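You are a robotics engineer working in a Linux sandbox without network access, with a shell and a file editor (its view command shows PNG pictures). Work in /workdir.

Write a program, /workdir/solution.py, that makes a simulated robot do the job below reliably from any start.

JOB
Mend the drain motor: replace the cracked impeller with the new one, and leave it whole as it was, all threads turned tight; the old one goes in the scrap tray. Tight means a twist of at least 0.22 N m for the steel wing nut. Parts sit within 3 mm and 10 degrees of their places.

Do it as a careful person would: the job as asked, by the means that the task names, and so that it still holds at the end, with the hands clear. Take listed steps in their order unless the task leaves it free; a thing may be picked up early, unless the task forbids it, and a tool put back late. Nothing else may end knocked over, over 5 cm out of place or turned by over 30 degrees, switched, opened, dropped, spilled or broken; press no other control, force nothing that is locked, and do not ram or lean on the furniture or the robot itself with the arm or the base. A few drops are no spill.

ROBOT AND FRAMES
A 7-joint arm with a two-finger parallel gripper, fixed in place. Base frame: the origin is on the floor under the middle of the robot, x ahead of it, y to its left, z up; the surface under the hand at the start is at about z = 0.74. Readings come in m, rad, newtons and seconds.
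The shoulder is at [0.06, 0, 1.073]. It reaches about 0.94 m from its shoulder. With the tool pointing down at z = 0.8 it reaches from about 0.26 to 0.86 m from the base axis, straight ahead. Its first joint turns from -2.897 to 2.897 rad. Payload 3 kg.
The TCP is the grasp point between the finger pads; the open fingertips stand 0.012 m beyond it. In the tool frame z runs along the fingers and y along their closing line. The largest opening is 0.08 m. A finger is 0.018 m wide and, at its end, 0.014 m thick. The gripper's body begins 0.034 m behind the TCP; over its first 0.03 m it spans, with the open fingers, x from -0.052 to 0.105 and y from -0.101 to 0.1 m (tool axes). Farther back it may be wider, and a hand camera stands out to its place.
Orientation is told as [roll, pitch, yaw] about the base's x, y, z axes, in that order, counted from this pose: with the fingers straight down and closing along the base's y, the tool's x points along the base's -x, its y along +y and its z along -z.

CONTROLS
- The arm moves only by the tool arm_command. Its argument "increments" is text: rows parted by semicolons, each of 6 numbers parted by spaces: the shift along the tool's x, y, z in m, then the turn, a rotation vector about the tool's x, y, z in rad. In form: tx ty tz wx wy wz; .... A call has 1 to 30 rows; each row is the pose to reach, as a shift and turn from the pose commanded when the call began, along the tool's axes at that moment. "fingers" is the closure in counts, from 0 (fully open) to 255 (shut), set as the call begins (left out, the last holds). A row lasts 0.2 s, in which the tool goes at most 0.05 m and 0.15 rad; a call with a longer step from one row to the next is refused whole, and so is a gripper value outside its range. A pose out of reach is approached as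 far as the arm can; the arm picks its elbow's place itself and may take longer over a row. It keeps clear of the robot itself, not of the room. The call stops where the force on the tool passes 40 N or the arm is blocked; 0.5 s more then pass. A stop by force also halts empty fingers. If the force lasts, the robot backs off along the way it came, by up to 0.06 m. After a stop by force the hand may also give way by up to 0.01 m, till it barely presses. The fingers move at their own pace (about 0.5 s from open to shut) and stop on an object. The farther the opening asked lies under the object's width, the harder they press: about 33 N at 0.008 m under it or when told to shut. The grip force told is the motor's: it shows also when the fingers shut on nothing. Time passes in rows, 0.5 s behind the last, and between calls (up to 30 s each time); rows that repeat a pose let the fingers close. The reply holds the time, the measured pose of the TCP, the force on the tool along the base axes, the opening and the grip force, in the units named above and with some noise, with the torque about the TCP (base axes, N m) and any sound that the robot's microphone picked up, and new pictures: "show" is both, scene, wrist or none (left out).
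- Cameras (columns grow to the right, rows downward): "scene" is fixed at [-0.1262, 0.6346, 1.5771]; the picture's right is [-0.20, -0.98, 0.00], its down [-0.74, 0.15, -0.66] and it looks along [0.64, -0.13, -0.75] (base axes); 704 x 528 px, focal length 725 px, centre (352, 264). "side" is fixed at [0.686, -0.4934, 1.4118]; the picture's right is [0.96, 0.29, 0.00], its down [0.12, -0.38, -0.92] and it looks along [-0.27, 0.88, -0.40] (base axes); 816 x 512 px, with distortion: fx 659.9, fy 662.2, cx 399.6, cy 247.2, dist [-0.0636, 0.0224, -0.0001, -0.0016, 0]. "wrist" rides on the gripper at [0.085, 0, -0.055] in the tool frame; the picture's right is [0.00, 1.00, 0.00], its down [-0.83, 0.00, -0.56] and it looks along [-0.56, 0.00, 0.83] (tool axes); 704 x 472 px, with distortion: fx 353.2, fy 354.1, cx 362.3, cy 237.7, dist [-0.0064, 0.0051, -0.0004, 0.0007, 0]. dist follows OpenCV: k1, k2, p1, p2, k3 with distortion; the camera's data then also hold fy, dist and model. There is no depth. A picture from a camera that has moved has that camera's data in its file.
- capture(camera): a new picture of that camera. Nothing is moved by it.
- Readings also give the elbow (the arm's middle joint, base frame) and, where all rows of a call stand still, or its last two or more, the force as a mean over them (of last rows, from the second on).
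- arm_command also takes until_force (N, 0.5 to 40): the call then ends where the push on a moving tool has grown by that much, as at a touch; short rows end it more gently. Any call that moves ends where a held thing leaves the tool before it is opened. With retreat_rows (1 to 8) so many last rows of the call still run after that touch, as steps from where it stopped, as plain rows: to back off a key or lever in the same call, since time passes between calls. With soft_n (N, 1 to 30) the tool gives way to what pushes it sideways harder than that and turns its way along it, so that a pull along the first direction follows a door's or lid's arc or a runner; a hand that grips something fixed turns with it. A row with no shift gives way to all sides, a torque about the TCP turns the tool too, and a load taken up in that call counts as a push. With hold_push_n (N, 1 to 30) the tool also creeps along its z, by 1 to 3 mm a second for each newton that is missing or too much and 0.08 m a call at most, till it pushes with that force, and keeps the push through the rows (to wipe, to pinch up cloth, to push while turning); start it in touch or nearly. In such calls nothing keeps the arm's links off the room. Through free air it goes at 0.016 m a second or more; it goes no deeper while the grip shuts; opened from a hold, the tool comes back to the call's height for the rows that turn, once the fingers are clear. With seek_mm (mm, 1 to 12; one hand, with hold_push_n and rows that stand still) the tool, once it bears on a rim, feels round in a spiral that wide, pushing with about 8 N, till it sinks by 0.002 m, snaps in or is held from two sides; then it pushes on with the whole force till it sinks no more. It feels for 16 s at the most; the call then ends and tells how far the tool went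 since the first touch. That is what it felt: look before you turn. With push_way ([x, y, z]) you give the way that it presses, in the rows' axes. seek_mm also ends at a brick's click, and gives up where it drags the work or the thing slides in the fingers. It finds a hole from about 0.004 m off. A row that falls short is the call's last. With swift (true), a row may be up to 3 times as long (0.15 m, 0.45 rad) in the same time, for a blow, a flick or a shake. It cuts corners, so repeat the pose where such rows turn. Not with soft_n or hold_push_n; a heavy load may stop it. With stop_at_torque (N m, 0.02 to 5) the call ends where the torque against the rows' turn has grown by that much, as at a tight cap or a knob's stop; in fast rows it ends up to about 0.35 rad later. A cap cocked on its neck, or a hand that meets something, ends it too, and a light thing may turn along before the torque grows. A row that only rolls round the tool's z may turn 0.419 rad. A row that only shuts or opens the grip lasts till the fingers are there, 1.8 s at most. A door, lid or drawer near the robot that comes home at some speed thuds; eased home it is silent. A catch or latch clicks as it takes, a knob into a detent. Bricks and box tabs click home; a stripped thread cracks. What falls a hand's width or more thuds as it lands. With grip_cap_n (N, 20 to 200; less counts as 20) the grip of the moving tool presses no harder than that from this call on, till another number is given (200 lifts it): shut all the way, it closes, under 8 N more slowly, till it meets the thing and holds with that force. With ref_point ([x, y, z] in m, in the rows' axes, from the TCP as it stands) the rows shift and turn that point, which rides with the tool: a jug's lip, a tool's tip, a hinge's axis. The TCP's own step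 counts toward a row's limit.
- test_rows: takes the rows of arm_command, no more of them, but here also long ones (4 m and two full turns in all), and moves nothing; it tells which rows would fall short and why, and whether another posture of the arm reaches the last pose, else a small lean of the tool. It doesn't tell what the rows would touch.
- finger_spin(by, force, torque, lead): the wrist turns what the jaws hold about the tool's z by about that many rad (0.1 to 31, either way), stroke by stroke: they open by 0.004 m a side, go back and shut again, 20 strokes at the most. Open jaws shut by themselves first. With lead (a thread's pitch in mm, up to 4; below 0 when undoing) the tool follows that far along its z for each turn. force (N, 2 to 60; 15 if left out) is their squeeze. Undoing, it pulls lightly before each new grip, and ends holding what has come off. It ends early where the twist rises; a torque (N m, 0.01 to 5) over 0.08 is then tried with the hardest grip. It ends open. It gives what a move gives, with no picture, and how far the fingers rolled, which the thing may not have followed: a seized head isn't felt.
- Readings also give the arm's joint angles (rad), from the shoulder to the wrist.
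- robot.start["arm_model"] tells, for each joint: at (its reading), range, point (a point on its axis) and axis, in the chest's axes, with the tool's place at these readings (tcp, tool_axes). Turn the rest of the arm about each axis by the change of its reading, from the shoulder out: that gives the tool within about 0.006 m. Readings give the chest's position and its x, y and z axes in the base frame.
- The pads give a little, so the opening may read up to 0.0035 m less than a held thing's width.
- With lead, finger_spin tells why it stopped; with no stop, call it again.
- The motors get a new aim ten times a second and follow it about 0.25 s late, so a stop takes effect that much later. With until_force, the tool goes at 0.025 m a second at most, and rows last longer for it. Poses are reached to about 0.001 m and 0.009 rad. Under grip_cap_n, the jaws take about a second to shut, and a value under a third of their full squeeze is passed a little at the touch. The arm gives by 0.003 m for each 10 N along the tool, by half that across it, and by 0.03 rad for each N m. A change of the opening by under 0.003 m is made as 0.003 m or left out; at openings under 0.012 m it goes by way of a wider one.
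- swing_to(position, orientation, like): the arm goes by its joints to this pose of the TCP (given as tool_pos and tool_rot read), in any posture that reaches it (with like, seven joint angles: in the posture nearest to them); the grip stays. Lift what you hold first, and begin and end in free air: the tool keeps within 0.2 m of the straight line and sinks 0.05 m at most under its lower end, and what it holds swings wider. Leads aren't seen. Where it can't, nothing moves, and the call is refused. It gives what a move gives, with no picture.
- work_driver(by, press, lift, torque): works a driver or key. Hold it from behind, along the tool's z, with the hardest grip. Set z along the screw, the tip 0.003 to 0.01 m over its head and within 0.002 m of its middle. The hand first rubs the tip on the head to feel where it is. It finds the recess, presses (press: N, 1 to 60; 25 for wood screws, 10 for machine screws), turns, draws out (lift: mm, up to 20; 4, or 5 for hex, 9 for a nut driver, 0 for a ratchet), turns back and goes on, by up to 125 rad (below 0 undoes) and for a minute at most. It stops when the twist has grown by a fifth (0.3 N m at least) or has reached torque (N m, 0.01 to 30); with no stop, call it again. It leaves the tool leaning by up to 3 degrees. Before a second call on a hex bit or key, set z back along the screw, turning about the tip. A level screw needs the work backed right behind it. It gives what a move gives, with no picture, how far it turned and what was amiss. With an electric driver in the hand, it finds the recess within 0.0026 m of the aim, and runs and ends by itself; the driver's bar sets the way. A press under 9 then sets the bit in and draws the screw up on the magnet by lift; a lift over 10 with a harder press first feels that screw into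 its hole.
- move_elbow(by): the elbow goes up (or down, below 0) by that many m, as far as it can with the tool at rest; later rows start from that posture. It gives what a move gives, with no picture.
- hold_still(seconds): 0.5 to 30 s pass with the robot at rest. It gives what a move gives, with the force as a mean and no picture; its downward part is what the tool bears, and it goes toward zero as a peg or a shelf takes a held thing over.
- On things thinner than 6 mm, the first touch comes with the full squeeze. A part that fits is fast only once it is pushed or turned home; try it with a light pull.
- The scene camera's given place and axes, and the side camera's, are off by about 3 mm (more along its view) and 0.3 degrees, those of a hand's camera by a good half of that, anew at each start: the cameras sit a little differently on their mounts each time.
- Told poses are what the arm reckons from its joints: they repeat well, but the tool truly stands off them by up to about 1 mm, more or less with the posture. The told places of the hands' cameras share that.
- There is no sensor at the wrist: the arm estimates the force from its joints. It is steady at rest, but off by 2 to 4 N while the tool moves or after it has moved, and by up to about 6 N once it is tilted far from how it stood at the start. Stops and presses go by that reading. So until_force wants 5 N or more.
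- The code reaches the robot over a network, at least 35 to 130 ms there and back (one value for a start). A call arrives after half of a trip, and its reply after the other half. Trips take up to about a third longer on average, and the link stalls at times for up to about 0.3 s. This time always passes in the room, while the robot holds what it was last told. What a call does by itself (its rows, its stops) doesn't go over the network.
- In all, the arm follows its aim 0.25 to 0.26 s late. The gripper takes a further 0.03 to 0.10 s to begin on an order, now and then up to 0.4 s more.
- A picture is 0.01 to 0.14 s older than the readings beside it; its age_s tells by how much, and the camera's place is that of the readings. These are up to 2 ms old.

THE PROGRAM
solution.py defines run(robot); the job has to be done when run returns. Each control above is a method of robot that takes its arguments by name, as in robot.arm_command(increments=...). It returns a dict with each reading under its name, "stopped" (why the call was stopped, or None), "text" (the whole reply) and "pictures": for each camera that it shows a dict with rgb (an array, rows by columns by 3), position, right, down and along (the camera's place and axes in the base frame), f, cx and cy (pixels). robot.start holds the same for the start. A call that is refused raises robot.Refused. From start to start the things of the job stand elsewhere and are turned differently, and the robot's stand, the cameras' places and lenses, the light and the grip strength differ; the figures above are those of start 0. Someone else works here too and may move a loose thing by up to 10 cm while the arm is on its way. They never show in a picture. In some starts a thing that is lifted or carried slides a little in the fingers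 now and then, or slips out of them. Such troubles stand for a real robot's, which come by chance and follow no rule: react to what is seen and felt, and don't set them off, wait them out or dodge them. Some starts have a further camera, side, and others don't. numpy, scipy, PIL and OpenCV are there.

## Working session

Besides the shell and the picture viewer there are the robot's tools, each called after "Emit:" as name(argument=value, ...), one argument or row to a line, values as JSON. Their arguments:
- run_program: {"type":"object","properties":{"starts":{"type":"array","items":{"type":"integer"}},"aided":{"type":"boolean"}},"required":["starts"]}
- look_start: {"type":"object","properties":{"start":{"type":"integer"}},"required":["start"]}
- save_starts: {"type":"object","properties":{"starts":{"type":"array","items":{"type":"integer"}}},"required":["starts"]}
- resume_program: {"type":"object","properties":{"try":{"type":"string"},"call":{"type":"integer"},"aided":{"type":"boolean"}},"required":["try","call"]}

Start 0 reads:
time_s: 0.0
tool_pos: [0.3376, 0.2919, 1.1334]
tool_rot: [0.0, 0.0, 0.0]
force: [0.0, 0.0, 0.0]
wrist_torque: [0.0, 0.0, 0.0]
width: 0.08
finger_force: 0.1
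joint angles: [0.787, -0.487, 0.021, 2.398, 0.01, 1.229, 0.801]
elbow: [0.0061, -0.0521, 1.3912]
chest position: [0.0, 0.0, 1.073]
chest axes: [[1.0, 0.0, 0.0], [0.0, 1.0, 0.0], [0.0, 0.0, 1.0]]
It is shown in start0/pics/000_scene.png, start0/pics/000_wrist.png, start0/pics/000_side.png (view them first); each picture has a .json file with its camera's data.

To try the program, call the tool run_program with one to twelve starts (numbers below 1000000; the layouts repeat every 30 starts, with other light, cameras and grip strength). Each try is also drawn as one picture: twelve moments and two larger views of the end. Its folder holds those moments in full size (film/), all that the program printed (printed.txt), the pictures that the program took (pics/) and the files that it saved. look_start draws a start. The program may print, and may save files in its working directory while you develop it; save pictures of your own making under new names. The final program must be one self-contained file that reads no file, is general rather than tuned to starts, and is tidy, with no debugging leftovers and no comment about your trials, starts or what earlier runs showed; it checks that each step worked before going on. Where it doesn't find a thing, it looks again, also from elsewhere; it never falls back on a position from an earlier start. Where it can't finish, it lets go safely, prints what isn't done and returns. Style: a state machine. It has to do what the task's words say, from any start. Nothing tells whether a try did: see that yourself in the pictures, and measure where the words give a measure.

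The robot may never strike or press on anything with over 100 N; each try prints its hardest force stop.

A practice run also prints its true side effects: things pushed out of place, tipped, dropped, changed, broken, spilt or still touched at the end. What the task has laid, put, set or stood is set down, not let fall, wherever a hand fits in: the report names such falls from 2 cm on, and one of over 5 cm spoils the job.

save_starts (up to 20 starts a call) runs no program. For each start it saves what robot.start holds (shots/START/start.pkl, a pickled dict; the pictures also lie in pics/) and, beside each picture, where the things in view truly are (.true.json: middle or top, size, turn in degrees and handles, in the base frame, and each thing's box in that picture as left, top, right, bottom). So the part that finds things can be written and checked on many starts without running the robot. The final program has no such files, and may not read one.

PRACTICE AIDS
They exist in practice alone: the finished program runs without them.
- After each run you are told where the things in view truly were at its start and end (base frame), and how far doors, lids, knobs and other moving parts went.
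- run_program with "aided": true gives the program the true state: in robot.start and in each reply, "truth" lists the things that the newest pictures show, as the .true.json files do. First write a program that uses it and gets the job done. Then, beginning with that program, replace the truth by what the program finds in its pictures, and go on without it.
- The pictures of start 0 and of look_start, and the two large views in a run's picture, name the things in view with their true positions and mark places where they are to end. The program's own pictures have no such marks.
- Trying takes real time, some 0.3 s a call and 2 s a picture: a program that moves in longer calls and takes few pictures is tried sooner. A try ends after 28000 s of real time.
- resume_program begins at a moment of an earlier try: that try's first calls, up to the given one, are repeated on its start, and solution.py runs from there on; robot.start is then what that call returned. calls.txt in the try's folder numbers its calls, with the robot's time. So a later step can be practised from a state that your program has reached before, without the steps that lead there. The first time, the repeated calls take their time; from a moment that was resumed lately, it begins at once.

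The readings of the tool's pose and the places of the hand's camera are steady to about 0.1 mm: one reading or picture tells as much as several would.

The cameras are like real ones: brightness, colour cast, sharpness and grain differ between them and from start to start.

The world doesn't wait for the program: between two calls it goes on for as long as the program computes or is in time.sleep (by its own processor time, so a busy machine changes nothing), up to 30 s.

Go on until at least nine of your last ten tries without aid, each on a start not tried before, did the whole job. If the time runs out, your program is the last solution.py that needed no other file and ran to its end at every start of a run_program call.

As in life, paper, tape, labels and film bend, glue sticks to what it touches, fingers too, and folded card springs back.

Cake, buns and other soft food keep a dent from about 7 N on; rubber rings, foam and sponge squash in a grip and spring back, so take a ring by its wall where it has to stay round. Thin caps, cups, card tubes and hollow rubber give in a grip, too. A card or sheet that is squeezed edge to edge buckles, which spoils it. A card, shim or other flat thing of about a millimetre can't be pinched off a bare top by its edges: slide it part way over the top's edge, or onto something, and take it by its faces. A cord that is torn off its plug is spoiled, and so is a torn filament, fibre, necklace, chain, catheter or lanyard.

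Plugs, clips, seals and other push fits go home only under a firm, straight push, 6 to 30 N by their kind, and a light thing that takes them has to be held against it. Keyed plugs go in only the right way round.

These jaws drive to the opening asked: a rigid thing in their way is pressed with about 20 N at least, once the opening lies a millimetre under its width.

```bash
cd /workdir; ls -laR . | head -50; cat start0/pics/*.json; nproc; python3 -c "import cv2,scipy,numpy;print(cv2.__version__,scipy.__version__,numpy.__version__)"
```

```text
.:
total 16
drwxr-xr-x  4 agent agent 4096 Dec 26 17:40 .
drwxr-xr-x 22 root  root  4096 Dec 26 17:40 ..
drwxr-xr-x  2 agent agent 4096 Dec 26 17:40 pics
drwxr-xr-x  3 agent agent 4096 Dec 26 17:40 start0

./pics:
total 8
drwxr-xr-x 2 agent agent 4096 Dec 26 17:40 .
drwxr-xr-x 4 agent agent 4096 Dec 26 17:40 ..

./start0:
total 12
drwxr-xr-x 3 agent agent 4096 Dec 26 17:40 .
drwxr-xr-x 4 agent agent 4096 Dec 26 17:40 ..
drwxr-xr-x 2 agent agent 4096 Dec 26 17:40 pics

./start0/pics:
total 1732
drwxr-xr-x 2 agent agent   4096 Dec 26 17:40 .
drwxr-xr-x 3 agent agent   4096 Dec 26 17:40 ..
-rw-r--r-- 1 agent agent    197 Jan  1  1970 000_scene.json
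-rw-r--r-- 1 agent agent 658306 Jan  1  1970 000_scene.png
-rw-r--r-- 1 agent agent    276 Jan  1  1970 000_side.json
-rw-r--r-- 1 agent agent 655311 Jan  1  1970 000_side.png
-rw-r--r-- 1 agent agent    273 Jan  1  1970 000_wrist.json
-rw-r--r-- 1 agent agent 435106 Jan  1  1970 000_wrist.png
{"position": [-0.1262, 0.6346, 1.5771], "right": [-0.2036, -0.979, 0.0], "down": [-0.7374, 0.1534, -0.6578], "along": [0.644, -0.134, -0.7532], "f": 725.3, "cx": 352.0, "cy": 264.0, "age_s": 0.054}{"position": [0.686, -0.4934, 1.4118], "right": [0.9567, 0.2912, 0.0], "down": [0.1156, -0.3799, -0.9178], "along": [-0.2672, 0.878, -0.3971], "f": 659.9, "cx": 399.6, "cy": 247.2, "fy": 662.2, "dist": [-0.0636, 0.0224, -0.0001, -0.0016, 0], "model": "radial", "age_s": 0.046}{"position": [0.2528, 0.2919, 1.1882], "right": [-0.0018, 1.0, 0.001], "down": [0.8269, 0.0009, 0.5623], "along": [0.5623, 0.0018, -0.8269], "f": 353.2, "cx": 362.3, "cy": 237.7, "fy": 354.1, "dist": [-0.0064, 0.0051, -0.0004, 0.0007, 0], "model": "radial", "age_s": 0.043}2
4.12.0 1.16.1 2.3.5
```

View /workdir/start0/pics/000_scene.png

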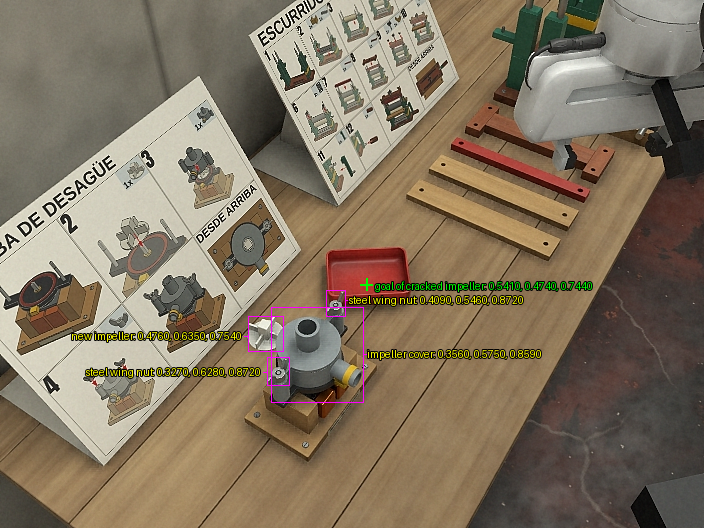

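View /workdir/start0/pics/000_wrist.png

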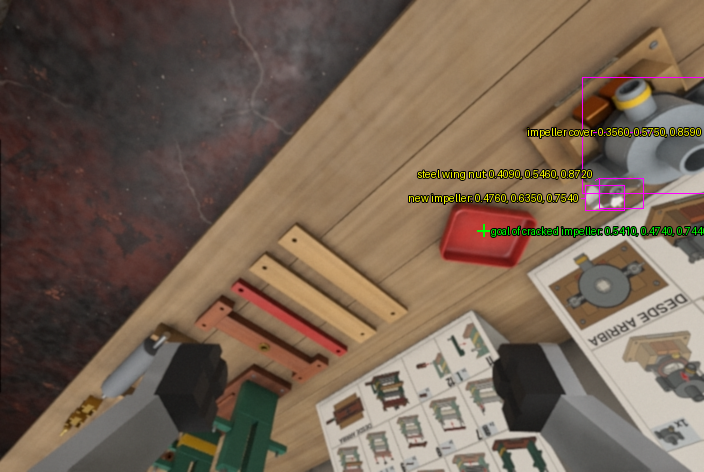

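View /workdir/start0/pics/000_side.png

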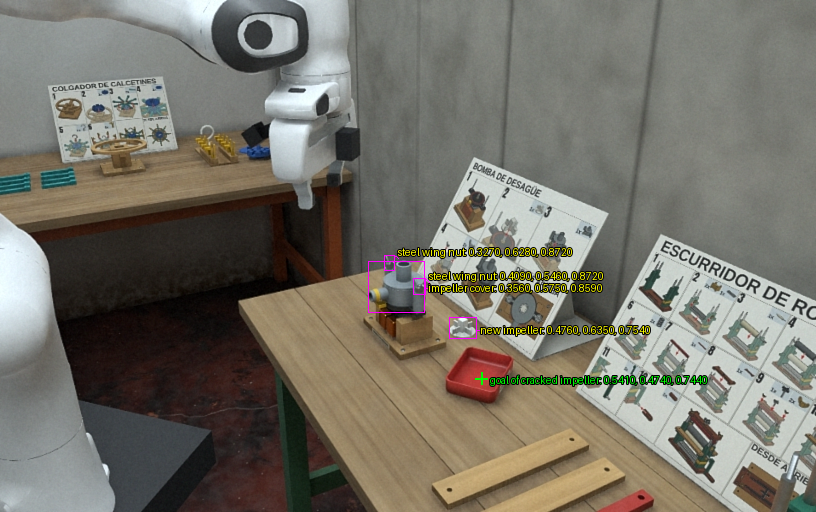

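Emit:
save_starts(
  starts=[0,1,2,3,4,5,6,7,8,9,10,11,12,13,14,15,16,17,18,19],
)

```text
shots/0: start.pkl, pics/000_scene.true.json, pics/000_wrist.true.json, pics/000_side.true.json
shots/1: start.pkl, pics/000_scene.true.json, pics/000_wrist.true.json, pics/000_side.true.json
shots/2: start.pkl, pics/000_scene.true.json, pics/000_wrist.true.json, pics/000_side.true.json
shots/3: start.pkl, pics/000_scene.true.json, pics/000_wrist.true.json, pics/000_side.true.json
shots/4: start.pkl, pics/000_scene.true.json, pics/000_wrist.true.json, pics/000_side.true.json
shots/5: start.pkl, pics/000_scene.true.json, pics/000_wrist.true.json, pics/000_side.true.json
shots/6: start.pkl, pics/000_scene.true.json, pics/000_wrist.true.json, pics/000_side.true.json
shots/7: start.pkl, pics/000_scene.true.json, pics/000_wrist.true.json, pics/000_side.true.json
shots/8: start.pkl, pics/000_scene.true.json, pics/000_wrist.true.json, pics/000_side.true.json
shots/9: start.pkl, pics/000_scene.true.json, pics/000_wrist.true.json, pics/000_side.true.json
shots/10: start.pkl, pics/000_scene.true.json, pics/000_wrist.true.json, pics/000_side.true.json
shots/11: start.pkl, pics/000_scene.true.json, pics/000_wrist.true.json, pics/000_side.true.json
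shots/12: start.pkl, pics/000_scene.true.json, pics/000_wrist.true.json, pics/000_side.true.json
shots/13: start.pkl, pics/000_scene.true.json, pics/000_wrist.true.json, pics/000_side.true.json
shots/14: start.pkl, pics/000_scene.true.json, pics/000_wrist.true.json, pics/000_side.true.json
shots/15: start.pkl, pics/000_scene.true.json, pics/000_wrist.true.json, pics/000_side.true.json
shots/16: start.pkl, pics/000_scene.true.json, pics/000_wrist.true.json, pics/000_side.true.json
shots/17: start.pkl, pics/000_scene.true.json, pics/000_wrist.true.json, pics/000_side.true.json
shots/18: start.pkl, pics/000_scene.true.json, pics/000_wrist.true.json, pics/000_side.true.json
shots/19: start.pkl, pics/000_scene.true.json, pics/000_wrist.true.json, pics/000_side.true.json
```

```bash
cd /workdir; ls -R shots | head -40; cat shots/0/pics/*.true.json
```

```text
shots:
0
1
10
11
12
13
14
15
16
17
18
19
2
3
4
5
6
7
8
9

shots/0:
pics
start.pkl

shots/0/pics:
000_scene.json
000_scene.png
000_scene.true.json
000_side.json
000_side.png
000_side.true.json
000_wrist.json
000_wrist.png
000_wrist.true.json

shots/1:
pics
start.pkl
{"time_s": 0.0, "things": [{"name": "new impeller", "centre": [0.476, 0.635, 0.754], "size": [0.052, 0.052, 0.028], "yaw": 53.0, "tilt": 0, "foot_top_z": [0.74, 0.768], "box": [248, 316, 283, 351]}, {"name": "impeller cover", "centre": [0.356, 0.575, 0.859], "size": [0.134, 0.108, 0.07], "yaw": -45.0, "tilt": 0, "foot_top_z": [0.824, 0.894], "box": [271, 307, 363, 402]}, {"name": "steel wing nut", "centre": [0.327, 0.628, 0.872], "size": [0.038, 0.014, 0.021], "yaw": -45.0, "tilt": 0, "foot_top_z": [0.862, 0.883], "box": [267, 357, 289, 385]}, {"name": "steel wing nut", "centre": [0.409, 0.546, 0.872], "size": [0.038, 0.014, 0.021], "yaw": -45.0, "tilt": 0, "foot_top_z":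 [0.862, 0.883], "box": [326, 290, 345, 316]}, {"name": "scrap tray", "top": [0.541, 0.474, 0.744], "size": [0.108, 0.078], "yaw": 82.0}]}{"time_s": 0.0, "things": [{"name": "new impeller", "centre": [0.476, 0.635, 0.754], "size": [0.052, 0.052, 0.028], "yaw": 53.0, "tilt": 0, "foot_top_z": [0.74, 0.768], "box": [449, 317, 476, 338]}, {"name": "impeller cover", "centre": [0.356, 0.575, 0.859], "size": [0.134, 0.108, 0.07], "yaw": -45.0, "tilt": 0, "foot_top_z": [0.824, 0.894], "box": [368, 261, 424, 312]}, {"name": "steel wing nut", "centre": [0.327, 0.628, 0.872], "size": [0.038, 0.014, 0.021], "yaw": -45.0, "tilt": 0, "foot_top_z": [0.862, 0.883], "box": [384, 255, 394, 270]}, {"name": "steel wing nut", "centre": [0.409, 0.546, 0.872], "size": [0.038, 0.014, 0.021], "yaw": -45.0, "tilt": 0, "foot_top_z": [0.862, 0.883], "box": [413, 278, 425, 294]}, {"name": "scrap tray", "top": [0.541, 0.474, 0.744], "size": [0.108, 0.078], "yaw": 82.0}]}{"time_s": 0.0, "things": [{"name": "new impeller", "centre": [0.476, 0.635, 0.754], "size": [0.052, 0.052, 0.028], "yaw": 53.0, "tilt": 0, "foot_top_z": [0.74, 0.768], "box": [585, 185, 624, 210]}, {"name": "impeller cover", "centre": [0.356, 0.575, 0.859], "size": [0.134, 0.108, 0.07], "yaw": -45.0, "tilt": 0, "foot_top_z": [0.824, 0.894], "box": [582, 77, 727, 193]}, {"name": "steel wing nut", "centre": [0.327, 0.628, 0.872], "size": [0.038, 0.014, 0.021], "yaw": -45.0, "tilt": 0, "foot_top_z": [0.862, 0.883]}, {"name": "steel wing nut", "centre": [0.409, 0.546, 0.872], "size": [0.038, 0.014, 0.021], "yaw": -45.0, "tilt": 0, "foot_top_z": [0.862, 0.883], "box": [599, 178, 643, 208]}, {"name": "scrap tray", "top": [0.541, 0.474, 0.744], "size": [0.108, 0.078], "yaw": 82.0}]}
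```

Emit:
save_starts(
  starts=[20,21,22,23,24,25,26,27,28,29,30,31,32,33,34,35,36,37,38,39],
)

```text
shots/20: start.pkl, pics/000_scene.true.json, pics/000_wrist.true.json, pics/000_side.true.json
shots/21: start.pkl, pics/000_scene.true.json, pics/000_wrist.true.json, pics/000_side.true.json
shots/22: start.pkl, pics/000_scene.true.json, pics/000_wrist.true.json, pics/000_side.true.json
shots/23: start.pkl, pics/000_scene.true.json, pics/000_wrist.true.json, pics/000_side.true.json
shots/24: start.pkl, pics/000_scene.true.json, pics/000_wrist.true.json, pics/000_side.true.json
shots/25: start.pkl, pics/000_scene.true.json, pics/000_wrist.true.json, pics/000_side.true.json
shots/26: start.pkl, pics/000_scene.true.json, pics/000_wrist.true.json, pics/000_side.true.json
shots/27: start.pkl, pics/000_scene.true.json, pics/000_wrist.true.json, pics/000_side.true.json
shots/28: start.pkl, pics/000_scene.true.json, pics/000_wrist.true.json, pics/000_side.true.json
shots/29: start.pkl, pics/000_scene.true.json, pics/000_wrist.true.json, pics/000_side.true.json
shots/30: start.pkl, pics/000_scene.true.json, pics/000_wrist.true.json, pics/000_side.true.json
shots/31: start.pkl, pics/000_scene.true.json, pics/000_wrist.true.json, pics/000_side.true.json
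shots/32: start.pkl, pics/000_scene.true.json, pics/000_wrist.true.json, pics/000_side.true.json
shots/33: start.pkl, pics/000_scene.true.json, pics/000_wrist.true.json, pics/000_side.true.json
shots/34: start.pkl, pics/000_scene.true.json, pics/000_wrist.true.json, pics/000_side.true.json
shots/35: start.pkl, pics/000_scene.true.json, pics/000_wrist.true.json, pics/000_side.true.json
shots/36: start.pkl, pics/000_scene.true.json, pics/000_wrist.true.json, pics/000_side.true.json
shots/37: start.pkl, pics/000_scene.true.json, pics/000_wrist.true.json, pics/000_side.true.json
shots/38: start.pkl, pics/000_scene.true.json, pics/000_wrist.true.json, pics/000_side.true.json
shots/39: start.pkl, pics/000_scene.true.json, pics/000_wrist.true.json, pics/000_side.true.json
```

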